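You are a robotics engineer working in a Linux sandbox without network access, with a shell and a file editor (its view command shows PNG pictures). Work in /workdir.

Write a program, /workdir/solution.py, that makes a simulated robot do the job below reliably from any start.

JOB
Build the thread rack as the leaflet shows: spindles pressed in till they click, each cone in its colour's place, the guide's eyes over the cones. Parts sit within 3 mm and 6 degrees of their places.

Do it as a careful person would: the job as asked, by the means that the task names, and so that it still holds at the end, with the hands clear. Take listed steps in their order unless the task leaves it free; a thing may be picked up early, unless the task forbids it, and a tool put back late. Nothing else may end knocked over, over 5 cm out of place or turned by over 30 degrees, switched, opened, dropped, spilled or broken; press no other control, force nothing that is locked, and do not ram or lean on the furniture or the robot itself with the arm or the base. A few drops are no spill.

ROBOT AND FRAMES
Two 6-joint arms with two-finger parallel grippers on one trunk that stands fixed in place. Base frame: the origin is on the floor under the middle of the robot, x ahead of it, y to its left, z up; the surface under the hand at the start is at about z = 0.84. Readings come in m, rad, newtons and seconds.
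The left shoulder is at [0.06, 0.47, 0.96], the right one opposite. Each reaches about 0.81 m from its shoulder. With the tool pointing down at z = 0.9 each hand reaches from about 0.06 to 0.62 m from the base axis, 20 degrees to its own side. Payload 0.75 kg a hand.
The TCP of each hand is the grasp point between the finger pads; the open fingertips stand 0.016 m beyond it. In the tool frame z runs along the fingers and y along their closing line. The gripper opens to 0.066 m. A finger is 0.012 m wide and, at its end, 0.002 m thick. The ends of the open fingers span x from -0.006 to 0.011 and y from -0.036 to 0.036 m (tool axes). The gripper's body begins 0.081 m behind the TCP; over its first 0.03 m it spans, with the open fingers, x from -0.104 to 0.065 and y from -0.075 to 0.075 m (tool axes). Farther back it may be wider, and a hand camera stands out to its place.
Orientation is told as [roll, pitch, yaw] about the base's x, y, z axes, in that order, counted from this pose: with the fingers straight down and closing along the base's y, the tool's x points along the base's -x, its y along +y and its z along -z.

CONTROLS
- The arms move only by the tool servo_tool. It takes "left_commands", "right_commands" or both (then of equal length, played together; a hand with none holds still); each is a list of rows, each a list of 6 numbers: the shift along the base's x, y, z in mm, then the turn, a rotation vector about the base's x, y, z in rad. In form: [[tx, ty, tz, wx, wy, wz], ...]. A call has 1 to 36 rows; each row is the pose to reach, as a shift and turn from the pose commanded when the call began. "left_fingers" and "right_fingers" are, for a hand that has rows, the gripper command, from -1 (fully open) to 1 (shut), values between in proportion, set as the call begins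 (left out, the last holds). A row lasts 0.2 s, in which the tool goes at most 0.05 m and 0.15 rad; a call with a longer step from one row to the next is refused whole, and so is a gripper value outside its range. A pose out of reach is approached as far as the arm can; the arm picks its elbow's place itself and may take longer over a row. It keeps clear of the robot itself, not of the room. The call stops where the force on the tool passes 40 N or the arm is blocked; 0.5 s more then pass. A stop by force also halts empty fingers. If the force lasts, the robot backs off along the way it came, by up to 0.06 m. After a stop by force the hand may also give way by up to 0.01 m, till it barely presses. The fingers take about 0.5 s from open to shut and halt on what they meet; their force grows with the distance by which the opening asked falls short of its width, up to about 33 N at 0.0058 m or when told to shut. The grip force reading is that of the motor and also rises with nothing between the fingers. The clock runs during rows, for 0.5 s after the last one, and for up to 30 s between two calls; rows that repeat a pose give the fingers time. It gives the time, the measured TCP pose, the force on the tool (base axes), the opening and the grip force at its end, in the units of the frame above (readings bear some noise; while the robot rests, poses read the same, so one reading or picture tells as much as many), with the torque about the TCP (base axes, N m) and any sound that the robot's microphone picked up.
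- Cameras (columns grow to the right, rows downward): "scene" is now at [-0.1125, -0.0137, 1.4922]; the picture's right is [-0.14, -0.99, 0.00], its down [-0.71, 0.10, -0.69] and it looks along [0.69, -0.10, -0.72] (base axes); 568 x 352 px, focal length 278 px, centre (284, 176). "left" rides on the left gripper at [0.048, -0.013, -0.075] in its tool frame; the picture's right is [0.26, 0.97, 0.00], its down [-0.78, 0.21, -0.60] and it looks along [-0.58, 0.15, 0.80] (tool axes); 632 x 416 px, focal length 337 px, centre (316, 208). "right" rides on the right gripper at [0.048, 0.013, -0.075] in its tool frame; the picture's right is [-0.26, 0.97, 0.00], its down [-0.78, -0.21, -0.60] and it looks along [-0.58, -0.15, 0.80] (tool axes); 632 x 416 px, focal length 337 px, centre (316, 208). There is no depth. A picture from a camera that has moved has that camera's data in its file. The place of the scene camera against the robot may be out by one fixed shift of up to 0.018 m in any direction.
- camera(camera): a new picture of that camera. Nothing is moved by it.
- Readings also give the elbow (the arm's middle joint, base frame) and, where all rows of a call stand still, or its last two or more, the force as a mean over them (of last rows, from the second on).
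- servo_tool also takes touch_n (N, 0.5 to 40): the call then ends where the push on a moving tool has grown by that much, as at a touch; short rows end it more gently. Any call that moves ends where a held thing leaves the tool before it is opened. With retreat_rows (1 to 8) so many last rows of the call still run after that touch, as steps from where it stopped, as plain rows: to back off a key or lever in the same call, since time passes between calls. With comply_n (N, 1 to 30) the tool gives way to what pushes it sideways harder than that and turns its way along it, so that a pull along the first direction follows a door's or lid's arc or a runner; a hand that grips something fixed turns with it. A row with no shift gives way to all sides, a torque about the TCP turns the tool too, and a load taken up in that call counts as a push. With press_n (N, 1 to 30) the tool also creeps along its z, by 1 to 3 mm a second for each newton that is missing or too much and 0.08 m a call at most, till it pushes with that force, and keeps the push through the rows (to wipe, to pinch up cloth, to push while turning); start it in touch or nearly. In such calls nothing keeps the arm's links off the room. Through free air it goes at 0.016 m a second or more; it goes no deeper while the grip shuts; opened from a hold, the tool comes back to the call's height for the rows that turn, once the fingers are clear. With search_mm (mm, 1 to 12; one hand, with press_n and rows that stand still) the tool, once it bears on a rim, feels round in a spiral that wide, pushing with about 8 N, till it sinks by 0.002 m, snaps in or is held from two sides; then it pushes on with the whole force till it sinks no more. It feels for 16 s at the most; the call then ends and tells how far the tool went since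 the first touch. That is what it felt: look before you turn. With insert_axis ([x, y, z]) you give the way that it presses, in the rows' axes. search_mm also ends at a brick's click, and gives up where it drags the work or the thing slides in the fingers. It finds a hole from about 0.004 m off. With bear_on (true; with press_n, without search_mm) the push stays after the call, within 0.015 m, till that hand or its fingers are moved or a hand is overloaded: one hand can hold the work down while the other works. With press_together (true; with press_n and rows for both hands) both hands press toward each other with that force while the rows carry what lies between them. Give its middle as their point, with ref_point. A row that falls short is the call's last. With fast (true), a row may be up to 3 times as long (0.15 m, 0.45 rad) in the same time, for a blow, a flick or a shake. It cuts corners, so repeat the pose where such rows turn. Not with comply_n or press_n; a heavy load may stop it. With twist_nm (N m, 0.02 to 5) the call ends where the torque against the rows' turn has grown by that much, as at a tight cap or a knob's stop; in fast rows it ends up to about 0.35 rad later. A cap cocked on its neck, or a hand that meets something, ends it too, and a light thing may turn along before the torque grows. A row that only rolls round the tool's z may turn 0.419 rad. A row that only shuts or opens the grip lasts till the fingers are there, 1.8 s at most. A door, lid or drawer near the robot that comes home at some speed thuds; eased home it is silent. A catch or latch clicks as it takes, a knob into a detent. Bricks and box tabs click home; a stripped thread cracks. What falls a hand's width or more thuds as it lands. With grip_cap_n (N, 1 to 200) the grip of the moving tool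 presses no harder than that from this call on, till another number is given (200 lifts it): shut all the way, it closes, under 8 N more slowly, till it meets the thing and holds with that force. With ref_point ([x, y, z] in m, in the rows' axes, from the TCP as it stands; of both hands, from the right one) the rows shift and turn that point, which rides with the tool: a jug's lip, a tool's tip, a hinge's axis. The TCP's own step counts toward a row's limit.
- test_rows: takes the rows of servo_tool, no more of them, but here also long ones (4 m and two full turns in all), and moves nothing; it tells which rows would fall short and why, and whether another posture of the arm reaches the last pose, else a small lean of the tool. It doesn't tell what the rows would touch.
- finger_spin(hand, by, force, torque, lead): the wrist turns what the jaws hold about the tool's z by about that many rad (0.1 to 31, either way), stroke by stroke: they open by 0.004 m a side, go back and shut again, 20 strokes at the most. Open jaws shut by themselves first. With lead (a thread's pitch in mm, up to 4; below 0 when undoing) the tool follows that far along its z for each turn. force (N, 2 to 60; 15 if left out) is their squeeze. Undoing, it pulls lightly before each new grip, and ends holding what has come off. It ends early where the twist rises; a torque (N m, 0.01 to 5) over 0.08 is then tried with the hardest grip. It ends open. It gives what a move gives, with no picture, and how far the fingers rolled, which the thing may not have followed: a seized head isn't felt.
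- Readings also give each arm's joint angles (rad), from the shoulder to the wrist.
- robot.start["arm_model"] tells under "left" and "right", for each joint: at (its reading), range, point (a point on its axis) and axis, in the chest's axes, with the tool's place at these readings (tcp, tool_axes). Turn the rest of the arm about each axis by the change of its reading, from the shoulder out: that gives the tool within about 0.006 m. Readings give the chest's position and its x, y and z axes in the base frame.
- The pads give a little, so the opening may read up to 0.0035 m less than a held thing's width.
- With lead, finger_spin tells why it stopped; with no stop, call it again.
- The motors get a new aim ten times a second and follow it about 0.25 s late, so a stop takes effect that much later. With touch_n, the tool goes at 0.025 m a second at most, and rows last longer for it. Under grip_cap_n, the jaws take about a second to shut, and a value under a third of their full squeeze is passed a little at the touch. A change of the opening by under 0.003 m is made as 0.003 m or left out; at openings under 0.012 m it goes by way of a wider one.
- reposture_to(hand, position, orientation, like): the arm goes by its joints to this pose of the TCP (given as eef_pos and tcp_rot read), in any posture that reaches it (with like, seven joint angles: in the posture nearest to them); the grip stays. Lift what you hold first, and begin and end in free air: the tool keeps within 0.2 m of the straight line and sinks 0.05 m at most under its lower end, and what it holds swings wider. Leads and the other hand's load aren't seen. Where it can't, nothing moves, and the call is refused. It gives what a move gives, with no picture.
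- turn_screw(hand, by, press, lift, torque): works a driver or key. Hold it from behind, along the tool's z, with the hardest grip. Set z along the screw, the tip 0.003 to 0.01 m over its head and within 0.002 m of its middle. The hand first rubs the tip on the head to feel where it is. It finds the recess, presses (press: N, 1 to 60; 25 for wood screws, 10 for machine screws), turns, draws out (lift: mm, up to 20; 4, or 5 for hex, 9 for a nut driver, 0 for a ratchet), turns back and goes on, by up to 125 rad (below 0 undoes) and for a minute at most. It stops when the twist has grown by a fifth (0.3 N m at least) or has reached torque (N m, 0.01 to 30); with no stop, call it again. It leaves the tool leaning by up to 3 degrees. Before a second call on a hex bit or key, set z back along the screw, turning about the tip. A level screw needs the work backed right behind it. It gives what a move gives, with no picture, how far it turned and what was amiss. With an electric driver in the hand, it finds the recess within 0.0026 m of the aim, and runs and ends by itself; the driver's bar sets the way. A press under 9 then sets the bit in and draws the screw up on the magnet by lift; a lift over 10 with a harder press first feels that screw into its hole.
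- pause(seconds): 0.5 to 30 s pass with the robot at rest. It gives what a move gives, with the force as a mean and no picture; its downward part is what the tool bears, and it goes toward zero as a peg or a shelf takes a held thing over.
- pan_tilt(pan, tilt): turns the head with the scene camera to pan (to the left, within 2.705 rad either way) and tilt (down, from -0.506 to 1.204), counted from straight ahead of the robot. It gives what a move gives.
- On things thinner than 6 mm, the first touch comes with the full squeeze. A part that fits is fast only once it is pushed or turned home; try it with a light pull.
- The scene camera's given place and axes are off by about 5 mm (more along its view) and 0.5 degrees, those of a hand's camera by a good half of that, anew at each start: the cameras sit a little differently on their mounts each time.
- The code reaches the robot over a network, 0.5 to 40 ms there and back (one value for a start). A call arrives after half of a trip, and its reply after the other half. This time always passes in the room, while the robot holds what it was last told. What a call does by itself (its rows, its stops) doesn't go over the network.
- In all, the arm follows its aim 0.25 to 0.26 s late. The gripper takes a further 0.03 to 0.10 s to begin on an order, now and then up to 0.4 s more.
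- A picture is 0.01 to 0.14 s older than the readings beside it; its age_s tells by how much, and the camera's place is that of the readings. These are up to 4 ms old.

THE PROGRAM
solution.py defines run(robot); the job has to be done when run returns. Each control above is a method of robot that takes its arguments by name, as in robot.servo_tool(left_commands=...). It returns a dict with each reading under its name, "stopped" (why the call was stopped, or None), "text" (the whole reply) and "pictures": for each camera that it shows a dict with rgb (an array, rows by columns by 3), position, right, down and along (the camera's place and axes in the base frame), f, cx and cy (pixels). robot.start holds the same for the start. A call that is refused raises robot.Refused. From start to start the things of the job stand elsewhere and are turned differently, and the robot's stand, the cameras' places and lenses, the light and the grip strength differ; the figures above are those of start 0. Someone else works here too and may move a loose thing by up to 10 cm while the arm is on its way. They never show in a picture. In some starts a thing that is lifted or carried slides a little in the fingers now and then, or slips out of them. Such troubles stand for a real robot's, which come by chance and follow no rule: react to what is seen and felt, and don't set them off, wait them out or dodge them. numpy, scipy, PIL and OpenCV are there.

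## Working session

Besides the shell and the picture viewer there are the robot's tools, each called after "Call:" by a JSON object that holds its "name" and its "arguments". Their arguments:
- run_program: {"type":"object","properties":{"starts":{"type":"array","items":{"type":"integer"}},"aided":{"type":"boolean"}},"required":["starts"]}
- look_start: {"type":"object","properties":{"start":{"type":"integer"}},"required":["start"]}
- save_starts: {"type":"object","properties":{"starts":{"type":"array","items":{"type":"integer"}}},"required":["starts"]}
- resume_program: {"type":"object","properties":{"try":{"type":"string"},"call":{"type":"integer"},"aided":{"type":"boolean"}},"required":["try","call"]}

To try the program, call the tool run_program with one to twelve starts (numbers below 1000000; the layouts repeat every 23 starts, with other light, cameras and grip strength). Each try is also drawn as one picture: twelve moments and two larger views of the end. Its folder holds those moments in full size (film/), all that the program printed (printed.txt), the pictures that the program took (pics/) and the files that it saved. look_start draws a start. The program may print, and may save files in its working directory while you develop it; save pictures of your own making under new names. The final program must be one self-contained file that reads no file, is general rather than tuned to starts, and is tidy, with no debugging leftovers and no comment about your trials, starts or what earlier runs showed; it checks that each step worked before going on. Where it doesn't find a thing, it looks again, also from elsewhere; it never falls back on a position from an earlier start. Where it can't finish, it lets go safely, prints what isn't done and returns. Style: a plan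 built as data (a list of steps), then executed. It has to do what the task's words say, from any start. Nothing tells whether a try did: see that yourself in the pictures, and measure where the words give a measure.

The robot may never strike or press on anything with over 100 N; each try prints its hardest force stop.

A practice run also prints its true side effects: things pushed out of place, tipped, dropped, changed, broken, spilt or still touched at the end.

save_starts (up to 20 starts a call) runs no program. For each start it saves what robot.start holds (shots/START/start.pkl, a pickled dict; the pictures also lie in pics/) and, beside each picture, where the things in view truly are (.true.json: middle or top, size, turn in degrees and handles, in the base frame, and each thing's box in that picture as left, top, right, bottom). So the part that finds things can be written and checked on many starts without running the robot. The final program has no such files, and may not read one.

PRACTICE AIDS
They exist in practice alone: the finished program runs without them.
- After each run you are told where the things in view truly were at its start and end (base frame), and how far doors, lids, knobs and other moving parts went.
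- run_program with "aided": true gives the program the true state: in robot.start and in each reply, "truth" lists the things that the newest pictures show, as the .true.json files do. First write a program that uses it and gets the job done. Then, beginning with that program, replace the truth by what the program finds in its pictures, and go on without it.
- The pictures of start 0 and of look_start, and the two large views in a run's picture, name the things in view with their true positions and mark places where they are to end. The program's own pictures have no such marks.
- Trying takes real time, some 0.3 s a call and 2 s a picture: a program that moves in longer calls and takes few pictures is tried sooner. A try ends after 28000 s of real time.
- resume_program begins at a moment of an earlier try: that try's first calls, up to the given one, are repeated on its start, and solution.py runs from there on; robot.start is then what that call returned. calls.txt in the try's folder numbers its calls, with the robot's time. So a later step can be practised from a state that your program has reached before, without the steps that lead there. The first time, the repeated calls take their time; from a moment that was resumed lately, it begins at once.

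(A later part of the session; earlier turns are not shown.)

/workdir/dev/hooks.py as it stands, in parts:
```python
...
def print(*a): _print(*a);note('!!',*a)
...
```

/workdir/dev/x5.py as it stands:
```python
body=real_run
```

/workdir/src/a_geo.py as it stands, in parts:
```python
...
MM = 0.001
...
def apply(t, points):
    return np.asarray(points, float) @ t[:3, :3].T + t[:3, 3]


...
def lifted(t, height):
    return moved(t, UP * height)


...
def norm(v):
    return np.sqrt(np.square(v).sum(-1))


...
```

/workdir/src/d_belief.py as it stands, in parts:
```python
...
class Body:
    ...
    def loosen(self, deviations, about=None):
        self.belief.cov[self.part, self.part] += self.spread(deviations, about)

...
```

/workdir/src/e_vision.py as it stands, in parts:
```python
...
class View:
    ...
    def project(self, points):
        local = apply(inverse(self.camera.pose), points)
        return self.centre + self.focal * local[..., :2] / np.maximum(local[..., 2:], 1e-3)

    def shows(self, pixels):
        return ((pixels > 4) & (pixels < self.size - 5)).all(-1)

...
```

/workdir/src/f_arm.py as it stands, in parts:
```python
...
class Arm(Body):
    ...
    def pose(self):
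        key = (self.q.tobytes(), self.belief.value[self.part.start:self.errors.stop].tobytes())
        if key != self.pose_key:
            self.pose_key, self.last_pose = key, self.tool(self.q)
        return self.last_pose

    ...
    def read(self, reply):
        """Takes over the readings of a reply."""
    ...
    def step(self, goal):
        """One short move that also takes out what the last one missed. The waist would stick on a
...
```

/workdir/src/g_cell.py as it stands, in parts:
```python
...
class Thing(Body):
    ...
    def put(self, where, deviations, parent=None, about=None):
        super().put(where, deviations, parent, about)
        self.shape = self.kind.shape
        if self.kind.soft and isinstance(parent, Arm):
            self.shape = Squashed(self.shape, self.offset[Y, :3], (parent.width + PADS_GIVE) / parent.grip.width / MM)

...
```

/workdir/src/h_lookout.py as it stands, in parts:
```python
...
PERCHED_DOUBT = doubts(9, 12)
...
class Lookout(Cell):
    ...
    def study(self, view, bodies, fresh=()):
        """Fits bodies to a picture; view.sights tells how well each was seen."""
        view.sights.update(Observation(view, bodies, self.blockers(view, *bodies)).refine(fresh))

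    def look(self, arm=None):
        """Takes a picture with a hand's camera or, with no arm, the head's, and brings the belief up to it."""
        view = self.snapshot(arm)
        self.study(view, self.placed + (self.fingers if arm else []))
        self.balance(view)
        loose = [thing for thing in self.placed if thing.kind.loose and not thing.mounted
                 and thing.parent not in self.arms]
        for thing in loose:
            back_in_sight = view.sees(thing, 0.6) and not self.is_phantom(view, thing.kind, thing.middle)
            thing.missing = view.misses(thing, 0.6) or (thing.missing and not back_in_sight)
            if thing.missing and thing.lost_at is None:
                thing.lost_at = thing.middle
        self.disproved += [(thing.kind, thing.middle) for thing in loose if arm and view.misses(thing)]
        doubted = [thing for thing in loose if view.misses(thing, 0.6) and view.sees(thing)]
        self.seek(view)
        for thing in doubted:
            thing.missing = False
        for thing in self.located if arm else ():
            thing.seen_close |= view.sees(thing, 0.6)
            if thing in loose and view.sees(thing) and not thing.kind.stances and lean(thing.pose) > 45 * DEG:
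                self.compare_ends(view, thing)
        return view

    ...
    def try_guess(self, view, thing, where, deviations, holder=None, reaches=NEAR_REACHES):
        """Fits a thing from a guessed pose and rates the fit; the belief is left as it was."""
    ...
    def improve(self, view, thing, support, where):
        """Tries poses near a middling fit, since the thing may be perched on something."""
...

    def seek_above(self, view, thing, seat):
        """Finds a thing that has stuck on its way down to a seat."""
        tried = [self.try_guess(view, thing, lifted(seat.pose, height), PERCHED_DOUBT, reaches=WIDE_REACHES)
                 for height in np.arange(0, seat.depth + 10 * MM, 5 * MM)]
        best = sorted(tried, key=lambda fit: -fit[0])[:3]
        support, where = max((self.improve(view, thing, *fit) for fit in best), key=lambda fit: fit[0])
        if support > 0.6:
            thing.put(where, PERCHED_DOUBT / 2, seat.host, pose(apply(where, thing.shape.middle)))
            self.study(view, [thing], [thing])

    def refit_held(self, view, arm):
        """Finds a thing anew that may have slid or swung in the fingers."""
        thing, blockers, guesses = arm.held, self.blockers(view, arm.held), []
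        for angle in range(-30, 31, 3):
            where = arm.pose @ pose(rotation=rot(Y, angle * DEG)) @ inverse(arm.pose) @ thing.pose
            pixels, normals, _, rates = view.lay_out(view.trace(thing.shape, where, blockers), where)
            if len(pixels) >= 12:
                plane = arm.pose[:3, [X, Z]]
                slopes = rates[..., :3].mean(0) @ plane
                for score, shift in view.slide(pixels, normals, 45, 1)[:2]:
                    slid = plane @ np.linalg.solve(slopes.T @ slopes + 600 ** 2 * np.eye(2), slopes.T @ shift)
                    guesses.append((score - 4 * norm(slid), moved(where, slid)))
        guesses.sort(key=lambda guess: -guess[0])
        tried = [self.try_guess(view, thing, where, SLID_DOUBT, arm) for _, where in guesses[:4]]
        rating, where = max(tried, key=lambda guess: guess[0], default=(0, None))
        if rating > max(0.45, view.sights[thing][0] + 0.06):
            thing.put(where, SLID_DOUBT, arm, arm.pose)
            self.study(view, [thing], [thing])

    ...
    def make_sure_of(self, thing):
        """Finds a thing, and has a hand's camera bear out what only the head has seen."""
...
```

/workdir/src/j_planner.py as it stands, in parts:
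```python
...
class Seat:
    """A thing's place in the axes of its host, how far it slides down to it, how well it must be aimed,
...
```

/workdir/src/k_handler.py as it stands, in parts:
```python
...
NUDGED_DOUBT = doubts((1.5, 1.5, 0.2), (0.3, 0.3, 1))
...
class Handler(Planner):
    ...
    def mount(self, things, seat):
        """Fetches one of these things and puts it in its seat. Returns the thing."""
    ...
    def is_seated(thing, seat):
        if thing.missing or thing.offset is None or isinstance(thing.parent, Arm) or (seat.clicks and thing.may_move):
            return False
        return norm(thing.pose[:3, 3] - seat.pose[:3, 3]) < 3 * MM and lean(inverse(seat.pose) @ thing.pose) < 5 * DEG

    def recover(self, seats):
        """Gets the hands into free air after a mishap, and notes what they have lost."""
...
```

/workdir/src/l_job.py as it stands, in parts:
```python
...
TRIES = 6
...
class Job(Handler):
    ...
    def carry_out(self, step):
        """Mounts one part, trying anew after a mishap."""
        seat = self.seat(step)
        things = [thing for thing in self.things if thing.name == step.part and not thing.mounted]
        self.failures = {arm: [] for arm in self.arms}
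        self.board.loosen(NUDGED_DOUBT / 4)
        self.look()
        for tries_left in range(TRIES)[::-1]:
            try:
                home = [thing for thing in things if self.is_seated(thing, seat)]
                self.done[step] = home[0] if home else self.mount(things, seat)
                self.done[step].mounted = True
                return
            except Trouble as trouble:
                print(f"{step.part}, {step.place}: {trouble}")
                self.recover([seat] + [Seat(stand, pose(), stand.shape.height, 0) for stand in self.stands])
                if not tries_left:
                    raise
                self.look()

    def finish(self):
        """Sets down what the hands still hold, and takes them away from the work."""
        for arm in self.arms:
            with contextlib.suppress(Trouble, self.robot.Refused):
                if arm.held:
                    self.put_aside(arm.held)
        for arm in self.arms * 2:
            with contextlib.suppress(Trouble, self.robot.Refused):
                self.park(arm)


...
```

View /tmp/m.png

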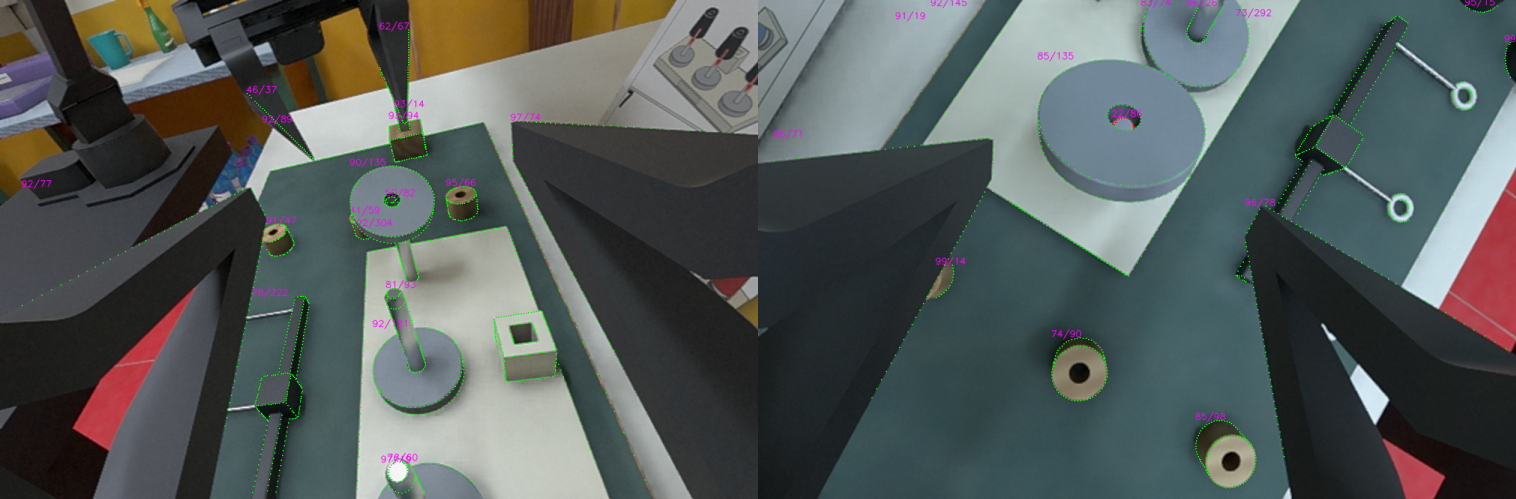

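```bash
cd /workdir && python3 - <<'E'
p='src/h_lookout.py';s=open(p).read()
old=s[s.index("    def seek_above("):s.index("    def refit_held(")]
new='''    def seek_above(self, view, thing):
        """Finds a thing that is not in its seat because it has stuck on the way down."""
        tried = [self.try_guess(view, thing, lifted(thing.pose, height), PERCHED_DOUBT, reaches=WIDE_REACHES)
                 for height in np.arange(0, thing.depth + 10 * MM, 5 * MM)]
        best = sorted(tried, key=lambda fit: -fit[0])[:3]
        support, where = max((self.improve(view, thing, *fit) for fit in best), key=lambda fit: fit[0])
        if support > 0.7 and norm((apply(where, thing.shape.middle) - thing.middle)[:2]) < 12 * MM:
            thing.depth = max(0.0, thing.depth - where[Z, 3] + thing.pose[Z, 3])
            thing.put(where, PERCHED_DOUBT / 2, thing.parent, pose(apply(where, thing.shape.middle)))
            self.study(view, [thing], [thing])

'''
s=s.replace(old,new)
s=s.replace("""            if thing.missing and thing.lost_at is None:
""","""            if arm and thing.missing and thing.parent and view.shows(view.project(thing.middle)):
                self.seek_above(view, thing)
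            if thing.missing and thing.lost_at is None:
""")
open(p,'w').write(s)
p='src/l_job.py';s=open(p).read()
old=s[s.index("        self.board.loosen(NUDGED_DOUBT / 4)"):s.index("    def finish(")]
new='''        self.board.loosen(NUDGED_DOUBT / 4)
        for tries_left in range(TRIES)[::-1]:
            try:
                self.look()
                for thing in things:
                    if not thing.known:
                        self.make_sure_of(thing)
                home = [thing for thing in things if self.is_seated(thing, seat)]
                self.done[step] = home[0] if home else self.mount(things, seat)
                self.done[step].mounted = True
                return
            except Trouble as trouble:
                print(f"{step.part}, {step.place}: {trouble}")
                self.recover([seat] + [Seat(stand, pose(), stand.shape.height, 0) for stand in self.stands])
                if not tries_left:
                    raise

'''
s=s.replace(old,new)
open(p,'w').write(s)
E
cat dev/t3.py; cat ov.py; cat build.py
```

```text
exec(open('/workdir/dev/tw.py').read())
def show(l):
    if l.cost==np.inf: return 'NONE'
    h=l.hold
    return '%s%d/%d(%.1f)'%(l.arm.name[0].upper(),math.acos(-h.pose[2,2])/DEG+.5,h.grip.spot[2],l.cost)+('*' if h.pose[2,0]<-.01 else '')
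for s in map(int,sys.argv[1:]):
    j=true_world(s);out=[];t0=time.time()
    for step in PLAN:
        seat=j.seat(step);ts=[t for t in j.things if t.name==step.part and t not in j.done.values()]
        ways=[(j.plan_legs(t,seat),t) for t in ts if t.known] if os.environ.get('ONLY',step.part)==step.part else []
        legs,t=min(ways,key=lambda w:cost_of(w[0]),default=([],ts[0]));j.done[step]=t
        if legs: out.append(step.part[:3]+':'+'+'.join(map(show,legs)))
        t.put(seat.pose,doubts(0,0),seat.host)
    print(s,(j.board.pose[:2,3]*100).round(),'%.0fs'%(time.time()-t0),' '.join(out),flush=True)
#!/usr/bin/env python3
"""ov.py run... : one line per plan step"""
import sys,re,glob
for d in [d for a in sys.argv[1:] for d in sorted(glob.glob(f'/workdir/runs/{a}*'))]:
    print('##',d.split('/')[-1]);cur=[];last=0;pushes=[];n=0
    for l in open(d+'/detail.txt'):
        l=l.strip()
        if l.startswith('> plan_legs'): plan=l.split()[-1]
        elif l.startswith('> grasp'): w=l.split();cur.append(re.sub(r'\(.*?\)','',plan).split('+')[0]+('' if w[4]=='True' else '?moved'))
        elif l.startswith('> watch') and 'None' in l: cur.append('noWatch')
        elif l.startswith('> push'): pushes.append(l.split()[4]+('s' if 'snap' in l else ''))
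        elif l.startswith('> refit'): cur.append('rf'+l.split()[-1][1:])
        elif l.startswith('> enter'): pass
        elif l.startswith('> '): cur.append(l.split()[1][:6])
        elif l.startswith('!!'): cur.append('['+l.split(':',1)[-1].strip()[:70]+']')
        elif l.startswith('#') and ' look ' not in l:
            if 'snap' not in l: cur.append('{'+l[:5]+l.split('}',1)[-1][:90]+'}')
        elif ' look ' in l: n+=1
        elif l.startswith('== call'):
            w=l.split();c=int(w[2]);print(' %4d %s +%d/%d'%(c,' '.join(w[4:6]),c-last,n),*cur,*[p for p in pushes if 's' in p][:1]);cur=[];last=c;pushes=[];n=0
    if cur: print('  end',' '.join(cur)[:700])
#!/usr/bin/env python3
"""build.py [experiment.py [run call]] : final build, or dev build with hooks and an experiment"""
import glob,sys,pickle,base64,zlib
s=''.join(open(f).read().rstrip('\n')+'\n\n\n' for f in sorted(glob.glob('/workdir/src/*.py'))).rstrip('\n')+'\n'
if len(sys.argv)>1:
    s+=open('/workdir/dev/dbg.py').read()+open('/workdir/dev/state.py').read()+open('/workdir/dev/hooks.py').read()
    st=None
    if len(sys.argv)>2:
        st=pickle.load(open(glob.glob(f'/workdir/runs/{sys.argv[2]}/states.pkl')[0],'rb'))[int(sys.argv[3])]
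    s+='RESUME=pickle.loads(zlib.decompress(base64.b64decode(%r)))\n'%base64.b64encode(zlib.compress(pickle.dumps(st)))
    s+=open('/workdir/dev/'+sys.argv[1]).read()+'\ndef run(robot): dev_run(robot,body)\n'
open('/workdir/solution.py','w').write(s);compile(s,'solution.py','exec');print(s.count('\n'),'lines')
```

```bash
cd /workdir/dev; export OMP_NUM_THREADS=1 OPENBLAS_NUM_THREADS=1; (python3 t3.py 0 2 4 12 > /tmp/a.txt 2>&1 &); timeout 500 python3 t3.py 13 15 20 6; sleep 20; cat /tmp/a.txt; cd ..; ./build.py x5.py
```

```text
13 [ 46. -14.] 12s spi:R45/36(0.9) spi:R45/36(1.0) spi:L40/36(1.3) pad:R50/5(5.4)* pad:R40/5(5.9) pad:L40/5(2.1) hol:R30/21(1.1) hol:R30/21(1.2) hol:R30/21(1.2) red:R50/62(1.1) yel:R60/62(3.1) blu:R50/62(0.9) mas:L70/90(1.1)+R70/170(1.2) gui:R45/13(1.3)
15 [46. -9.] 24s spi:R45/36(1.0) spi:R45/36(1.0) spi:L40/36(1.1) pad:R40/5(3.7) pad:L50/5(7.5) pad:L35/5(1.5) hol:R36/21(1.4) hol:R18/21(1.8) hol:R6/21(1.5) red:R50/62(1.1) yel:R50/62(1.0) blu:R50/62(1.0) mas:L70/90(1.1)+R70/170(1.2) gui:R50/13(1.5)
20 [51. -4.] 78s spi:R45/36(1.6) spi:L45/36(1.5) spi:L40/36(1.1) pad:L25/5(0.6)+R35/5(1.6) pad:L45/5(5.4) pad:NONE hol:R48/21(3.4) hol:R36/21(1.5) hol:R36/21(2.7) red:R60/62(1.5) yel:R50/62(1.0) blu:R70/62(1.6) mas:L70/90(1.1)+R80/185(1.7) gui:R45/13(1.0)+L35/2(1.2)+R80/16(4.0)
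6 [46. -9.] 22s spi:R45/36(1.0) spi:R45/36(1.0) spi:L40/36(1.1) pad:R35/5(2.6) pad:L25/5(0.8)+R25/5(1.7) pad:NONE hol:R36/21(1.3) hol:R30/21(1.2) hol:R18/21(1.9) red:R50/62(1.1) yel:R65/62(3.7) blu:R50/62(0.9) mas:L70/90(1.1)+R70/170(1.2) gui:R50/13(1.5)
0 [46. -9.] 21s spi:R45/36(1.0) spi:R45/36(1.0) spi:L40/36(1.1) pad:R55/5(7.0)* pad:L25/5(0.7)+R25/5(1.7) pad:L30/5(3.2) hol:R36/21(1.4) hol:R18/21(1.7) hol:R36/21(3.5) red:R50/62(1.1) yel:R65/62(3.8) blu:R50/62(1.0) mas:L70/90(1.1)+R70/170(1.2) gui:R50/13(1.5)
2 [ 51. -14.] 10s spi:R40/36(1.0) spi:R45/36(1.0) spi:L45/36(2.0) pad:R35/5(2.6) pad:R35/5(3.4) pad:L45/5(3.0) hol:R36/21(1.4) hol:R30/21(1.3) hol:R18/21(1.5) red:R45/62(1.2) yel:R50/62(1.0) blu:R50/62(1.0) mas:L70/90(1.1)+R70/185(1.3) gui:R50/13(1.6)
4 [51.  1.] 24s spi:L50/36(3.5)* spi:L45/36(1.0) spi:L40/36(1.0) pad:L60/5(6.6)* pad:L40/5(2.4) pad:L35/5(1.3) hol:L42/21(1.9) hol:R48/21(2.1) hol:R30/21(3.6) red:R65/62(4.2) yel:R50/62(1.1) blu:R50/62(1.1) mas:L85/170(3.1) gui:R35/2(1.2)+L90/16(5.2)
12 [ 46. -19.] 11s spi:R45/36(0.9) spi:R45/36(0.9) spi:R40/36(1.1) pad:R20/5(1.8) pad:R45/5(3.3) pad:L50/5(5.5)* hol:R30/21(1.1) hol:R30/21(1.2) hol:R6/21(1.4) red:R50/62(1.0) yel:R50/62(0.9) blu:R50/62(1.2) mas:L70/90(1.2)+R70/170(1.2) gui:R45/13(1.4)
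2416 lines
```

Call:
{"name": "run_program", "arguments": {"starts": [37,38,41,43,46,47,49,50,56,57,59,65], "aided": true}}

```text
start 37: the program ran to its end; ended at 1498 s after 831 calls; force stops 0; side effects: none; picture: runs/031_start37/film.png
truly, at the start (base frame, m): cone pad middle [0.499, 0.237, 0.855], turned 14.0 degrees; cone holder middle [0.419, -0.196, 0.869], turned -11.0 degrees; cone pad middle [0.502, 0.352, 0.844], turned 98.0 degrees; cone holder middle [0.361, -0.176, 0.869], turned -96.0 degrees; cone pad middle [0.38, 0.288, 0.855], turned 132.0 degrees; cone holder middle [0.477, -0.217, 0.869], turned 175.0 degrees; cone of thread middle [0.405, -0.398, 0.904], turned -31.0 degrees; cone of thread middle [0.428, -0.309, 0.904], turned 99.0 degrees; cone of thread middle [0.51, -0.32, 0.904], turned -90.0 degrees; square mast middle [0.56, 0.285, 0.951], turned -90.0 degrees; thread guide middle [0.424, -0.04, 0.862], turned -90.0 degrees; spindle middle [0.415, 0.14, 0.896], turned -90.0 degrees; spindle middle [0.51, 0.14, 0.896], turned -90.0 degrees; spindle middle [0.605, 0.14, 0.896], turned -90.0 degrees; thread kit board middle [0.51, -0.04, 0.86], turned -90.0 degrees; thread rack base middle [0.575, -0.04, 0.873], turned -90.0 degrees
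truly, at the end (base frame, m): cone pad middle [0.552, -0.04, 0.873], turned -5.0 degrees; cone pad middle [0.553, 0.045, 0.873], turned 159.0 degrees; cone pad middle [0.553, -0.125, 0.873], turned 143.0 degrees; cone of thread middle [0.552, 0.044, 0.931], turned -122.0 degrees; cone of thread middle [0.553, -0.04, 0.931], turned -108.0 degrees; cone of thread middle [0.553, -0.126, 0.931], turned -108.0 degrees; square mast middle [0.616, -0.04, 0.969], turned 180.0 degrees; thread guide middle [0.585, -0.04, 1.06], turned -90.0 degrees
The thread rack is built.
calls 832 pics 181 t 1497.8 real 3550

start 38: the program ran to its end; ended at 1305 s after 764 calls; force stops 0; side effects: none; picture: runs/031_start38/film.png
truly, at the start (base frame, m): cone pad middle [0.41, 0.157, 0.855], turned 74.0 degrees; cone holder middle [0.294, -0.3, 0.864], turned 71.0 degrees; cone pad middle [0.454, 0.277, 0.853], turned 72.0 degrees; cone holder middle [0.478, -0.255, 0.869], turned 135.0 degrees; cone pad middle [0.592, 0.263, 0.855], turned 61.0 degrees; cone holder middle [0.396, -0.24, 0.869], turned -89.0 degrees; cone of thread middle [0.555, -0.37, 0.904], turned -90.0 degrees; cone of thread middle [0.387, -0.33, 0.904], turned -173.0 degrees; cone of thread middle [0.46, -0.37, 0.904], turned -90.0 degrees; square mast middle [0.51, 0.235, 0.951], turned -90.0 degrees; thread guide middle [0.374, -0.09, 0.862], turned -90.0 degrees; spindle middle [0.365, 0.09, 0.896], turned -90.0 degrees; spindle middle [0.46, 0.09, 0.896], turned -90.0 degrees; spindle middle [0.555, 0.09, 0.896], turned -90.0 degrees; thread kit board middle [0.46, -0.09, 0.86], turned -90.0 degrees; thread rack base middle [0.525, -0.09, 0.873], turned -90.0 degrees
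truly, at the end (base frame, m): cone pad middle [0.503, -0.175, 0.873], turned 14.0 degrees; cone pad middle [0.504, -0.091, 0.873], turned 25.0 degrees; cone pad middle [0.502, -0.005, 0.873], turned 145.0 degrees; cone of thread middle [0.504, -0.005, 0.931], turned 167.0 degrees; cone of thread middle [0.504, -0.091, 0.931], turned 4.0 degrees; cone of thread middle [0.504, -0.175, 0.931], turned -90.0 degrees; square mast middle [0.567, -0.09, 0.969], turned -90.0 degrees; thread guide middle [0.536, -0.09, 1.06], turned -90.0 degrees
The thread rack is built.
calls 765 pics 169 t 1305.3 real 3183

start 41: the program ran to its end; ended at 1171 s after 729 calls; force stops 0; side effects: none; picture: runs/031_start41/film.png
truly, at the start (base frame, m): cone pad middle [0.327, 0.207, 0.855], turned -98.0 degrees; cone holder middle [0.319, -0.236, 0.869], turned -2.0 degrees; cone pad middle [0.409, 0.267, 0.855], turned -28.0 degrees; cone holder middle [0.42, -0.27, 0.869], turned -104.0 degrees; cone pad middle [0.594, 0.167, 0.855], turned 69.0 degrees; cone holder middle [0.58, -0.273, 0.869], turned -168.0 degrees; cone of thread middle [0.555, -0.37, 0.904], turned -90.0 degrees; cone of thread middle [0.379, -0.428, 0.904], turned -123.0 degrees; cone of thread middle [0.342, -0.344, 0.904], turned -88.0 degrees; square mast middle [0.51, 0.235, 0.951], turned -90.0 degrees; thread guide middle [0.374, -0.09, 0.862], turned -90.0 degrees; spindle middle [0.365, 0.09, 0.896], turned -90.0 degrees; spindle middle [0.46, 0.09, 0.896], turned -90.0 degrees; spindle middle [0.555, 0.09, 0.896], turned -90.0 degrees; thread kit board middle [0.46, -0.09, 0.86], turned -90.0 degrees; thread rack base middle [0.525, -0.09, 0.873], turned -90.0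 degrees
truly, at the end (base frame, m): cone pad middle [0.503, -0.175, 0.873], turned -97.0 degrees; cone pad middle [0.503, -0.09, 0.873], turned -77.0 degrees; cone pad middle [0.503, -0.005, 0.873], turned -40.0 degrees; cone of thread middle [0.503, -0.006, 0.931], turned 168.0 degrees; cone of thread middle [0.503, -0.09, 0.931], turned -136.0 degrees; cone of thread middle [0.503, -0.176, 0.931], turned 107.0 degrees; square mast middle [0.565, -0.09, 0.969], turned 0.0 degrees; thread guide middle [0.531, -0.09, 1.06], turned -90.0 degrees
The thread rack is built.
calls 730 pics 165 t 1171.4 real 2910

start 43: the program ran to its end; ended at 1590 s after 853 calls; force stops 0; side effects: none; picture: runs/031_start43/film.png
truly, at the start (base frame, m): cone pad middle [0.577, 0.374, 0.844], turned 68.0 degrees; cone holder middle [0.414, -0.201, 0.869], turned 55.0 degrees; cone pad middle [0.362, 0.254, 0.855], turned -3.0 degrees; cone holder middle [0.511, -0.24, 0.869], turned -62.0 degrees; cone pad middle [0.612, 0.257, 0.855], turned 99.0 degrees; cone holder middle [0.65, -0.228, 0.869], turned 93.0 degrees; cone of thread middle [0.605, -0.32, 0.904], turned -90.0 degrees; cone of thread middle [0.388, -0.286, 0.904], turned 20.0 degrees; cone of thread middle [0.407, -0.493, 0.862], turned -158.0 degrees; square mast middle [0.56, 0.285, 0.951], turned -90.0 degrees; thread guide middle [0.424, -0.04, 0.862], turned -90.0 degrees; spindle middle [0.415, 0.14, 0.896], turned -90.0 degrees; spindle middle [0.51, 0.14, 0.896], turned -90.0 degrees; spindle middle [0.605, 0.14, 0.896], turned -90.0 degrees; thread kit board middle [0.51, -0.04, 0.86], turned -90.0 degrees; thread rack base middle [0.575, -0.04, 0.873], turned -90.0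 degrees
truly, at the end (base frame, m): cone pad middle [0.552, -0.04, 0.873], turned 107.0 degrees; cone pad middle [0.553, -0.125, 0.873], turned 16.0 degrees; cone pad middle [0.553, 0.045, 0.873], turned 127.0 degrees; cone of thread middle [0.554, 0.044, 0.931], turned -168.0 degrees; cone of thread middle [0.554, -0.04, 0.931], turned -29.0 degrees; cone of thread middle [0.553, -0.125, 0.931], turned -75.0 degrees; square mast middle [0.617, -0.04, 0.969], turned 90.0 degrees; thread guide middle [0.586, -0.04, 1.06], turned -90.0 degrees
The thread rack is built.
calls 854 pics 192 t 1589.9 real 3603

start 46: the program ran to its end; ended at 1221 s after 750 calls; force stops 0; side effects: none; picture: runs/031_start46/film.png
truly, at the start (base frame, m): cone pad middle [0.33, 0.235, 0.855], turned 109.0 degrees; cone holder middle [0.515, -0.251, 0.869], turned -86.0 degrees; cone pad middle [0.39, 0.335, 0.844], turned -67.0 degrees; cone holder middle [0.397, -0.29, 0.869], turned -49.0 degrees; cone pad middle [0.606, 0.165, 0.855], turned 38.0 degrees; cone holder middle [0.623, -0.303, 0.865], turned 106.0 degrees; cone of thread middle [0.555, -0.37, 0.904], turned -90.0 degrees; cone of thread middle [0.321, -0.546, 0.863], turned -173.0 degrees; cone of thread middle [0.46, -0.37, 0.904], turned -90.0 degrees; square mast middle [0.51, 0.235, 0.951], turned -90.0 degrees; thread guide middle [0.374, -0.09, 0.862], turned -90.0 degrees; spindle middle [0.365, 0.09, 0.896], turned -90.0 degrees; spindle middle [0.46, 0.09, 0.896], turned -90.0 degrees; spindle middle [0.555, 0.09, 0.896], turned -90.0 degrees; thread kit board middle [0.46, -0.09, 0.86], turned -90.0 degrees; thread rack base middle [0.525, -0.09, 0.873], turned -90.0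 degrees
truly, at the end (base frame, m): cone pad middle [0.504, -0.175, 0.873], turned 29.0 degrees; cone pad middle [0.503, -0.09, 0.873], turned -30.0 degrees; cone pad middle [0.502, -0.004, 0.873], turned -11.0 degrees; cone of thread middle [0.502, -0.005, 0.931], turned -177.0 degrees; cone of thread middle [0.504, -0.09, 0.931], turned 61.0 degrees; cone of thread middle [0.502, -0.175, 0.931], turned -94.0 degrees; square mast middle [0.567, -0.09, 0.969], turned -90.0 degrees; thread guide middle [0.536, -0.089, 1.06], turned -90.0 degrees
The thread rack is built.
calls 751 pics 172 t 1221.1 real 2778

start 47: the program ran to its end; ended at 1745 s after 977 calls; force stops 0; side effects: none; picture: runs/031_start47/film.png
truly, at the start (base frame, m): cone pad middle [0.382, 0.3, 0.855], turned 30.0 degrees; cone holder middle [0.463, -0.227, 0.869], turned 22.0 degrees; cone pad middle [0.574, 0.374, 0.844], turned -61.0 degrees; cone holder middle [0.289, -0.231, 0.863], turned -7.0 degrees; cone pad middle [0.469, 0.353, 0.844], turned 166.0 degrees; cone holder middle [0.393, -0.249, 0.869], turned 3.0 degrees; cone of thread middle [0.555, -0.32, 0.904], turned -90.0 degrees; cone of thread middle [0.377, -0.346, 0.904], turned 25.0 degrees; cone of thread middle [0.46, -0.32, 0.904], turned -90.0 degrees; square mast middle [0.51, 0.285, 0.951], turned -90.0 degrees; thread guide middle [0.374, -0.04, 0.862], turned -90.0 degrees; spindle middle [0.365, 0.14, 0.896], turned -90.0 degrees; spindle middle [0.46, 0.14, 0.896], turned -90.0 degrees; spindle middle [0.555, 0.14, 0.896], turned -90.0 degrees; thread kit board middle [0.46, -0.04, 0.86], turned -90.0 degrees; thread rack base middle [0.525, -0.04, 0.873], turned -90.0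 degrees
truly, at the end (base frame, m): cone pad middle [0.503, -0.124, 0.873], turned 120.0 degrees; cone pad middle [0.503, 0.046, 0.873], turned 29.0 degrees; cone pad middle [0.503, -0.039, 0.873], turned -114.0 degrees; cone of thread middle [0.505, 0.044, 0.931], turned -172.0 degrees; cone of thread middle [0.502, -0.04, 0.931], turned -133.0 degrees; cone of thread middle [0.503, -0.125, 0.931], turned -92.0 degrees; square mast middle [0.566, -0.043, 0.969], turned -90.0 degrees; thread guide middle [0.535, -0.046, 1.06], turned -90.0 degrees
yellow cone, middle: the right arm was stopped: stopped in row 9 (right hand): the held thing left the tool; the commanded pose is now the measured one
mast, socket: the mast or its place has moved
The thread rack is built.
calls 978 pics 209 t 1744.8 real 4600

start 49: the program ran to its end; ended at 1340 s after 772 calls; force stops 0; side effects: none; picture: runs/031_start49/film.png
truly, at the start (base frame, m): cone pad middle [0.355, 0.223, 0.854], turned 38.0 degrees; cone holder middle [0.412, -0.193, 0.869], turned -27.0 degrees; cone pad middle [0.5, 0.364, 0.844], turned 81.0 degrees; cone holder middle [0.51, -0.23, 0.869], turned -90.0 degrees; cone pad middle [0.537, 0.227, 0.855], turned 118.0 degrees; cone holder middle [0.601, -0.204, 0.869], turned 25.0 degrees; cone of thread middle [0.605, -0.32, 0.904], turned -90.0 degrees; cone of thread middle [0.387, -0.379, 0.904], turned -42.0 degrees; cone of thread middle [0.51, -0.32, 0.904], turned -90.0 degrees; square mast middle [0.56, 0.285, 0.951], turned -90.0 degrees; thread guide middle [0.424, -0.04, 0.862], turned -90.0 degrees; spindle middle [0.415, 0.14, 0.896], turned -90.0 degrees; spindle middle [0.51, 0.14, 0.896], turned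 -90.0 degrees; spindle middle [0.605, 0.14, 0.896], turned -90.0 degrees; thread kit board middle [0.51, -0.04, 0.86], turned -90.0 degrees; thread rack base middle [0.575, -0.04, 0.873], turned -90.0 degrees
truly, at the end (base frame, m): cone pad middle [0.553, -0.124, 0.873], turned -33.0 degrees; cone pad middle [0.552, 0.045, 0.873], turned 133.0 degrees; cone pad middle [0.553, -0.04, 0.873], turned 78.0 degrees; cone of thread middle [0.553, 0.045, 0.931], turned -155.0 degrees; cone of thread middle [0.554, -0.041, 0.931], turned 59.0 degrees; cone of thread middle [0.553, -0.125, 0.931], turned 69.0 degrees; square mast middle [0.617, -0.04, 0.969], turned -180.0 degrees; thread guide middle [0.585, -0.04, 1.06], turned -90.0 degrees
The thread rack is built.
calls 773 pics 177 t 1340.4 real 3242

start 50: the program ran to its end; ended at 1601 s after 889 calls; force stops 0; side effects: none; picture: runs/031_start50/film.png
truly, at the start (base frame, m): cone pad middle [0.365, 0.328, 0.855], turned -100.0 degrees; cone holder middle [0.414, -0.122, 0.869], turned -67.0 degrees; cone pad middle [0.461, 0.243, 0.855], turned -91.0 degrees; cone holder middle [0.541, -0.191, 0.869], turned 147.0 degrees; cone pad middle [0.54, 0.404, 0.844], turned -98.0 degrees; cone holder middle [0.65, -0.168, 0.869], turned 33.0 degrees; cone of thread middle [0.605, -0.27, 0.904], turned -90.0 degrees; cone of thread middle [0.441, -0.292, 0.904], turned 2.0 degrees; cone of thread middle [0.51, -0.27, 0.904], turned -90.0 degrees; square mast middle [0.56, 0.335, 0.951], turned -90.0 degrees; thread guide middle [0.42, 0.047, 0.862], turned -116.0 degrees; spindle middle [0.415, 0.19, 0.896], turned -90.0 degrees; spindle middle [0.51, 0.19, 0.896], turned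 -90.0 degrees; spindle middle [0.605, 0.19, 0.896], turned -90.0 degrees; thread kit board middle [0.51, 0.01, 0.86], turned -90.0 degrees; thread rack base middle [0.575, 0.01, 0.873], turned -90.0 degrees
truly, at the end (base frame, m): cone pad middle [0.553, 0.095, 0.873], turned -135.0 degrees; cone pad middle [0.552, 0.01, 0.873], turned -22.0 degrees; cone pad middle [0.553, -0.074, 0.873], turned -48.0 degrees; cone of thread middle [0.552, 0.095, 0.931], turned -142.0 degrees; cone of thread middle [0.552, 0.01, 0.931], turned 59.0 degrees; cone of thread middle [0.553, -0.075, 0.931], turned 58.0 degrees; square mast middle [0.614, 0.01, 0.969], turned 0.0 degrees; thread guide middle [0.581, 0.01, 1.06], turned -90.0 degrees
pad, right: the pad or its place has moved
pad, right: the left arm was stopped: stopped in row 23 (left hand): the held thing left the tool; the commanded pose is now the measured one
The thread rack is built.
calls 890 pics 204 t 1601.1 real 3584

start 56: the program ran to its end; ended at 797 s after 559 calls; force stops 0; side effects: none; picture: runs/031_start56/film.png
truly, at the start (base frame, m): cone pad middle [0.405, 0.16, 0.855], turned 57.0 degrees; cone holder middle [0.351, -0.25, 0.869], turned 134.0 degrees; cone pad middle [0.504, 0.166, 0.855], turned 99.0 degrees; cone holder middle [0.468, -0.256, 0.869], turned 69.0 degrees; cone pad middle [0.413, 0.244, 0.855], turned -85.0 degrees; cone holder middle [0.554, -0.293, 0.869], turned -116.0 degrees; cone of thread middle [0.555, -0.37, 0.904], turned -90.0 degrees; cone of thread middle [0.395, -0.526, 0.863], turned -8.0 degrees; cone of thread middle [0.46, -0.37, 0.904], turned -90.0 degrees; square mast middle [0.51, 0.235, 0.951], turned -90.0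 degrees; thread guide middle [0.377, -0.056, 0.862], turned -87.0 degrees; spindle middle [0.365, 0.09, 0.896], turned -90.0 degrees; spindle middle [0.46, 0.09, 0.896], turned -90.0 degrees; spindle middle [0.555, 0.09, 0.896], turned -90.0 degrees; thread kit board middle [0.46, -0.09, 0.86], turned -90.0 degrees; thread rack base middle [0.525, -0.09, 0.873], turned -90.0 degrees
truly, at the end (base frame, m): cone pad middle [0.406, 0.16, 0.855], turned 57.0 degrees; cone holder middle [0.352, -0.25, 0.869], turned 134.0 degrees; cone pad middle [0.505, 0.166, 0.855], turned 99.0 degrees; cone holder middle [0.469, -0.256, 0.869], turned 69.0 degrees; cone pad middle [0.414, 0.244, 0.855], turned -85.0 degrees; cone holder middle [0.555, -0.293, 0.869], turned -115.0 degrees; cone of thread middle [0.556, -0.37, 0.904], turned -90.0 degrees; cone of thread middle [0.395, -0.526, 0.863], turned -8.0 degrees; cone of thread middle [0.461, -0.37, 0.904], turned -90.0 degrees; square mast middle [0.511, 0.235, 0.951], turned -90.0 degrees; thread guide middle [0.378, -0.055, 0.862], turned -87.0 degrees; spindle middle [0.476, -0.174, 0.899], turned -130.0 degrees; spindle middle [0.479, -0.089, 0.899], turned -165.0 degrees; spindle middle [0.331, -0.033, 0.856], turned 1.0 degrees
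spindle, middle: the spindle or its place has moved
spindle, middle: the spindle or its place has moved
spindle, middle: the right arm was stopped: stopped in row 18 (right hand): the held thing left the tool; the commanded pose is now the measured one
spindle, middle: the spindle or its place has moved
spindle, middle: the spindle or its place has moved
spindle, middle: the spindle does not go in
Giving up: the spindle does not go in
Not done: spindle (middle), spindle (left), pad (right), pad (middle), pad (left), holder (left), holder (middle), holder (right), red cone (left), yellow cone (middle), blue cone (right), mast (socket), guide (socket)
calls 560 pics 112 t 796.5 real 3292

start 57: the program ran to its end; ended at 1322 s after 787 calls; force stops 0; side effects: none; picture: runs/031_start57/film.png
truly, at the start (base frame, m): cone pad middle [0.335, 0.232, 0.855], turned -117.0 degrees; cone holder middle [0.387, -0.184, 0.869], turned 129.0 degrees; cone pad middle [0.612, 0.389, 0.844], turned 85.0 degrees; cone holder middle [0.46, -0.23, 0.869], turned -90.0 degrees; cone pad middle [0.508, 0.208, 0.855], turned 2.0 degrees; cone holder middle [0.575, -0.231, 0.869], turned -157.0 degrees; cone of thread middle [0.555, -0.32, 0.904], turned -90.0 degrees; cone of thread middle [0.352, -0.274, 0.904], turned 10.0 degrees; cone of thread middle [0.407, -0.387, 0.904], turned -170.0 degrees; square mast middle [0.51, 0.285, 0.951], turned -90.0 degrees; thread guide middle [0.374, -0.04, 0.862], turned -90.0 degrees; spindle middle [0.365, 0.14, 0.896], turned -90.0 degrees; spindle middle [0.46, 0.14, 0.896], turned -90.0 degrees; spindle middle [0.555, 0.14, 0.896], turned -90.0 degrees; thread kit board middle [0.46, -0.04, 0.86],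 turned -90.0 degrees; thread rack base middle [0.525, -0.04, 0.873], turned -90.0 degrees
truly, at the end (base frame, m): cone pad middle [0.503, -0.125, 0.873], turned 3.0 degrees; cone pad middle [0.503, -0.04, 0.873], turned 145.0 degrees; cone pad middle [0.503, 0.045, 0.873], turned -118.0 degrees; cone of thread middle [0.503, 0.045, 0.931], turned -171.0 degrees; cone of thread middle [0.503, -0.041, 0.931], turned 168.0 degrees; cone of thread middle [0.503, -0.124, 0.931], turned 32.0 degrees; square mast middle [0.567, -0.04, 0.969], turned -90.0 degrees; thread guide middle [0.535, -0.04, 1.06], turned -90.0 degrees
The thread rack is built.
calls 788 pics 172 t 1321.9 real 3302

start 59: the program ran to its end; ended at 1224 s after 739 calls; force stops 0; side effects: none; picture: runs/031_start59/film.png
truly, at the start (base frame, m): cone pad middle [0.368, 0.303, 0.844], turned -176.0 degrees; cone holder middle [0.335, -0.305, 0.869], turned -70.0 degrees; cone pad middle [0.358, 0.211, 0.855], turned -168.0 degrees; cone holder middle [0.402, -0.252, 0.869], turned 25.0 degrees; cone pad middle [0.51, 0.099, 0.855], turned -142.0 degrees; cone holder middle [0.578, -0.341, 0.869], turned 171.0 degrees; cone of thread middle [0.555, -0.42, 0.904], turned -90.0 degrees; cone of thread middle [0.354, -0.587, 0.862], turned 180.0 degrees; cone of thread middle [0.324, -0.397, 0.904], turned -165.0 degrees; square mast middle [0.51, 0.185, 0.951], turned -90.0 degrees; thread guide middle [0.363, -0.111, 0.862], turned -104.0 degrees; spindle middle [0.365, 0.04, 0.896], turned -90.0 degrees; spindle middle [0.46, 0.04, 0.896], turned -90.0 degrees; spindle middle [0.555, 0.04, 0.896], turned -90.0 degrees; thread kit board middle [0.46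, -0.14, 0.86], turned -90.0 degrees; thread rack base middle [0.525, -0.14, 0.873], turned -90.0 degrees
truly, at the end (base frame, m): cone pad middle [0.503, -0.055, 0.873], turned -96.0 degrees; cone pad middle [0.503, -0.225, 0.873], turned 113.0 degrees; cone pad middle [0.503, -0.14, 0.873], turned 160.0 degrees; cone of thread middle [0.502, -0.056, 0.931], turned 173.0 degrees; cone of thread middle [0.503, -0.14, 0.931], turned -42.0 degrees; cone of thread middle [0.503, -0.225, 0.931], turned 177.0 degrees; square mast middle [0.565, -0.14, 0.969], turned 0.0 degrees; thread guide middle [0.532, -0.14, 1.06], turned -90.0 degrees
The thread rack is built.
calls 740 pics 167 t 1224.2 real 3000

start 65: the program ran to its end; ended at 1263 s after 798 calls; force stops 0; side effects: none; picture: runs/031_start65/film.png
truly, at the start (base frame, m): cone pad middle [0.355, 0.218, 0.844], turned 163.0 degrees; cone holder middle [0.371, -0.348, 0.869], turned 180.0 degrees; cone pad middle [0.591, 0.123, 0.855], turned 172.0 degrees; cone holder middle [0.46, -0.38, 0.869], turned -90.0 degrees; cone pad middle [0.498, 0.214, 0.844], turned -144.0 degrees; cone holder middle [0.525, -0.367, 0.869], turned 129.0 degrees; cone of thread middle [0.555, -0.47, 0.904], turned -90.0 degrees; cone of thread middle [0.365, -0.47, 0.904], turned -90.0 degrees; cone of thread middle [0.351, -0.546, 0.904], turned -82.0 degrees; square mast middle [0.51, 0.135, 0.951], turned -90.0 degrees; thread guide middle [0.374, -0.19, 0.862], turned -90.0 degrees; spindle middle [0.365, -0.01, 0.896], turned -90.0 degrees; spindle middle [0.46, -0.01, 0.896], turned -90.0 degrees; spindle middle [0.555, -0.01, 0.896], turned -90.0 degrees; thread kit board middle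 [0.46, -0.19, 0.86], turned -90.0 degrees; thread rack base middle [0.525, -0.19, 0.873], turned -90.0 degrees
truly, at the end (base frame, m): cone pad middle [0.503, -0.275, 0.873], turned -142.0 degrees; cone pad middle [0.503, -0.105, 0.873], turned -148.0 degrees; cone pad middle [0.503, -0.189, 0.873], turned 28.0 degrees; cone of thread middle [0.505, -0.106, 0.931], turned 157.0 degrees; cone of thread middle [0.503, -0.19, 0.931], turned 124.0 degrees; cone of thread middle [0.503, -0.274, 0.931], turned -71.0 degrees; square mast middle [0.567, -0.19, 0.969], turned 0.0 degrees; thread guide middle [0.536, -0.189, 1.06], turned -90.0 degrees
The thread rack is built.
calls 799 pics 177 t 1263.0 real 2802
```

```bash
cd /workdir; cp -r src bak/src031b; ./ov.py 031_start56 031_start47 031_start50 | cut -c1-420; grep -v '      step' runs/031_start56/detail.txt | awk '/== call/{c++} c>=1' | cut -c1-230 | sed -E 's/(red|yel|blu|hol|pad|gui|mas)[0-9]+\/[0-9]+(\[[-0-9 ]*\])? //g' | head -70
```

```text
## 031_start56
   20 surveyed +20/6
   68 spindle right +48/11 R50/54 watch 20s
  end R55/54 rf.43 noWatch rf.58 rf.57 rf.56 rf.54 rf.56 rf.49 rf.44 rf.54 rf.48 rf.72 [the spindle or its place has moved] recove noWatch rf.59 rf.74 [the spindle or its place has moved] recove {#224  stopped in row 18 (right hand): the held thing left the tool; the commanded pose is now t} [the right arm was stopped: stopped in row 18 (right hand): the held th] recove L40/36 rf.55 watch rf.86 [the spindle or its pl
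## 031_start47
   20 surveyed +20/6
   64 spindle right +44/11 L50/72 watch rf.61 rf.64 rf.65 20s
  112 spindle middle +48/11 L30/54 watch rf.63 rf.67 23s
  157 spindle left +45/11 L45/36 rf.70 watch rf.61 11s
  239 pad right +82/16 L25/5 set_do R25/5 watch rf.80
  292 pad middle +53/11 L45/5 watch rf.62
  345 pad left +53/11 L35/5 watch
  397 holder left +52/11 R42/21 watch rf.94
  444 holder middle +47/11 R24/21 watch rf.93
  491 holder right +47/11 R30/21 watch
  542 red cone +51/11 R50/62 watch
  629 yellow cone +87/22 R50/62 {#557  stopped in row 9 (right hand): the held thing left the tool; the commanded pose is now th} [the right arm was stopped: stopped in row 9 (right hand): the held thi] recove R50/62?moved search R50/62?moved search R50/62 watch
  674 blue cone +45/11 R50/62 watch rf.81
  925 mast socket +251/43 L90/170 rf.64 watch rf.67 rf.72 rf.64 rf.64 rf.67 rf.64 [the mast or its place has moved] recove rf.12 set_do L90/170?moved R70/90*?moved L70/185*?moved L95/185 watch rf.79
  975 guide socket +50/11 R65/16* watch rf.63 rf.64 rf.63 rf.70
  end [!! The thread rack is built.] [!! calls 978 pics 209 t 1744.8 real 4600]
## 031_start50
   21 surveyed +21/6
   63 spindle right +42/11 L50/72 watch rf.79 17s
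  103 spindle middle +40/11 L35/54 watch 11s
  141 spindle left +38/11 L40/36 watch 8s
  319 pad right +178/31 L5/5 watch [the pad or its place has moved] recove {#224  stopped in row 23 (left hand): the held thing left the tool; the commanded pose is now th} [the left arm was stopped: stopped in row 23 (left hand): the held thin] recove search L35/5?moved L35/5 set_do L15/5 watch
  382 pad middle +63/13 search L40/5 watch
  481 pad left +99/28 search L20/5?moved search L35/5?moved search L35/5?moved search L20/5?moved search L20/5?moved search L20/5?moved search L20/5?moved search L35/5 rf.76 watch
  527 holder left +46/11 R18/21 watch
  581 holder middle +54/11 R48/21 watch
  627 holder right +46/11 R30/21 watch
  682 red cone +55/11 R65/62 watch
  728 yellow cone +46/11 R50/62 watch
  776 blue cone +48/11 R50/62 watch
  826 mast socket +50/11 L85/170 watch
  886 guide socket +60/15 R35/2 R36/2 hand_o watch
  end [!! The thread rack is built.] [!! calls 890 pics 204 t 1601.1 real 3584]
== call 20 t=45 surveyed
#21 look head 3.9s boa93/171 bas91/208[-4 0 0] spi82/30[-4 0 0] spi85/30[-
  > plan_legs #21 1.2s spindle R45/36(1.0)
  > plan_legs #21 1.0s spindle R40/36(1.4)
  > plan_legs #21 1.2s spindle R50/54(3.6)
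#26 look right 1.7s boa98/27 spi73/96[-4 1 0] fin70/78 fin97/78 
#28 look right 2.4s spi71/108[-4 1 0] fin71/78 fin97/78 
  > grasp #33 36.0s True spindle w 8.8 F 22
#37 look right 8.0s boa99/25 bas83/12[-4 1 0] spi70/106[-5 1 0] fin30/50 fin95/57 
  > plan_legs #37 0.1s spindle R45/36(0.5)
  > watch #42 27.6s left
#43 look right 3.8s boa97/12 bas86/268[-4 1 0] spi73/105[-4 1 0] fin54/51 fin98/57 
#44 look left 3.8s boa85/33 bas94/205[-4 1 0] spi80/16[-4 1 0] spi81/80[-4 1 0] fin84/75 fin92/72 
#48 look left 1.8s boa83/30 bas91/171[-4 1 0] spi75/14[-4 1 0] spi81/80[-4 1 0] fin85/75 fin93/72 
#56 look right 2.2s bas80/206[-4 1 0] spi74/103[-4 0 0] fin50/50 fin97/57 
#57 look left 4.5s boa90/30 bas90/172[-4 1 0] spi72/17[-4 1 0] spi85/85[-4 1 0] fin86/75 fin95/72 
  > enter #57 71.8s rel [0.1 0.4 7.5] tilt [-0.1 -0.3  0. ] sd [0.9 0.3 0.9]
  > push #59 5.0s 8 [-0.4  0.3  1.8] F [-0.2 -0.4  4.8] 
  > push #60 4.7s 11 [-0.8  0.2  1.8] F [-1.5 -3.1  7.5] 
  > push #61 4.8s 14 [-0.8  0.2  1.7] F [-0.1 -1.2  9. ] 
  > push #62 4.9s 17 [-1.1  0.4  1.3] F [-0.9 -1.9 11. ] 
   #63 servo_tool {} heard: snap
  > push #63 4.3s 20 [-0.5 -0.1 -0.6] F [ 0.8  0.6 12. ] snap
  > push #64 4.6s 4 [-0.7 -0.  -0.4] F [ 1.8  1.1 -1.3] snap
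#67 look left 1.9s boa88/31 bas93/172[-4 1 0] spi99/22[-4 1 0] spi66/19[-4 1 0] spi82/82[-4 1 0] fin86/75 fin93/72 
#68 look right 26.8s bas90/294[-4 1 0] spi79/114[-4 1 0] fin69/78 fin98/78 
== call 68 t=118 spindle right [0.1 0.  0. ]
#69 look head 8.3s boa95/102 bas96/65[-4 1 0] spi88/30[-5 1 0] spi81/34[-4 1 0] 
  > plan_legs #69 0.8s spindle R45/36(1.1)
  > plan_legs #69 3.7s spindle R55/54(4.1)
#73 look right 4.9s boa99/12 bas95/51[-4 1 0] spi72/102[-4 1 0] fin74/78 fin96/78 
#75 look right 5.0s bas98/27[-4 1 0] spi74/107[-4 1 0] fin78/78 fin97/78 
  > grasp #79 33.0s True spindle w 8.8 F 23
#83 look right 6.7s boa91/19 bas93/49[-4 1 0] spi43/105[-4 1 12] fin29/50 fin98/57 
  > refit_held #83 1.0s 0.43
  > plan_legs #83 0.0s spindle R44/36(0.5)
  > watch #84 0.5s None
#85 look right 2.3s boa89/14 bas90/175[-4 1 0] spi85/51[-4 1 0] spi49/105[-4 1 13] fin57/50 fin97/57 
  > refit_held #85 1.1s 0.58
#86 look head 5.2s boa97/99 bas80/37[-4 1 0] spi80/33[-4 1 0] 
#90 look head 3.2s boa97/99 bas88/30[-4 1 0] spi81/33[-4 1 0] 
   #99 servo_tool {} heard: snap
#100 look right 1.1s bas87/176[-4 1 0] spi77/33[-4 0 0] spi56/101[-4 1 11] fin52/51 fin97/59 
  > refit_held #100 0.2s 0.57
#101 look head 4.2s boa97/99 bas96/22[-4 1 0] spi79/33[-4 1 0] 
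#104 look right 1.3s bas85/181[-4 1 0] spi36/31[-4 0 0] spi55/102[-4 1 11] fin51/51 fin95/58 
  > refit_held #104 0.3s 0.56
#106 look head 1.0s boa97/99 bas94/22[-3 1 0] spi81/33[-4 1 0] 
#118 look right 2.1s bas90/180[-5 1 0] spi88/29[-4 1 -1] spi54/103[-4 1 11] fin53/51 fin96/58 
  > refit_held #118 0.5s 0.54
#121 look head 2.0s boa97/100 bas87/45[-3 1 0] spi81/33[-4 1 0] 
#132 look right 1.9s bas87/177[-3 1 0] spi85/32[-3 1 1] spi55/102[-3 1 12] fin55/51 fin94/58 
  > refit_held #132 0.5s 0.56
#133 look head 5.5s boa97/100 bas91/30[-3 1 0] spi80/33[-4 1 0] 
#136 look right 1.6s bas85/179[-3 1 0] spi84/32[-3 1 1] spi48/99[-3 1 12] fin49/50 fin95/56 
  > refit_held #136 0.5s 0.49
#138 look head 2.7s boa97/100 bas76/53[-3 2 -2] spi79/33[-4 1 0] 
#151 look right 2.2s bas83/179[-4 1 -1] spi75/33[-4 0 0] spi43/97[-3 0 12] fin43/50 fin96/58 
  > refit_held #151 0.5s 0.44
#153 look head 3.7s boa97/99 bas89/53[-3 1 1] spi76/32[-4 1 0] 
#166 look right 2.6s bas89/186[-3 0 1] spi88/34[-3 0 1] spi53/100[-3 0 13] fin49/50 fin96/56 
  > refit_held #166 0.6s 0.54
#168 look head 3.5s boa97/101 bas85/58[-2 1 0] spi76/31[-4 1 0] 
#180 look right 1.8s bas88/185[-3 0 1] spi86/35[-4 -1 1] spi47/95[-3 0 14] fin46/50 fin96/55 
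  > refit_held #180 0.8s 0.48
#183 look head 2.2s boa97/100 bas88/69[1 0 -1] spi79/32[-4 1 0] 
#195 look right 2.8s bas87/189[-3 0 0] spi87/40[-4 0 0] spi37/95[-3 0 15] fin44/50 fin95/55 
  > refit_held #195 0.8s 0.72
!! spindle, middle: the spindle or its place has moved
  > recover #198 16.8s 
```

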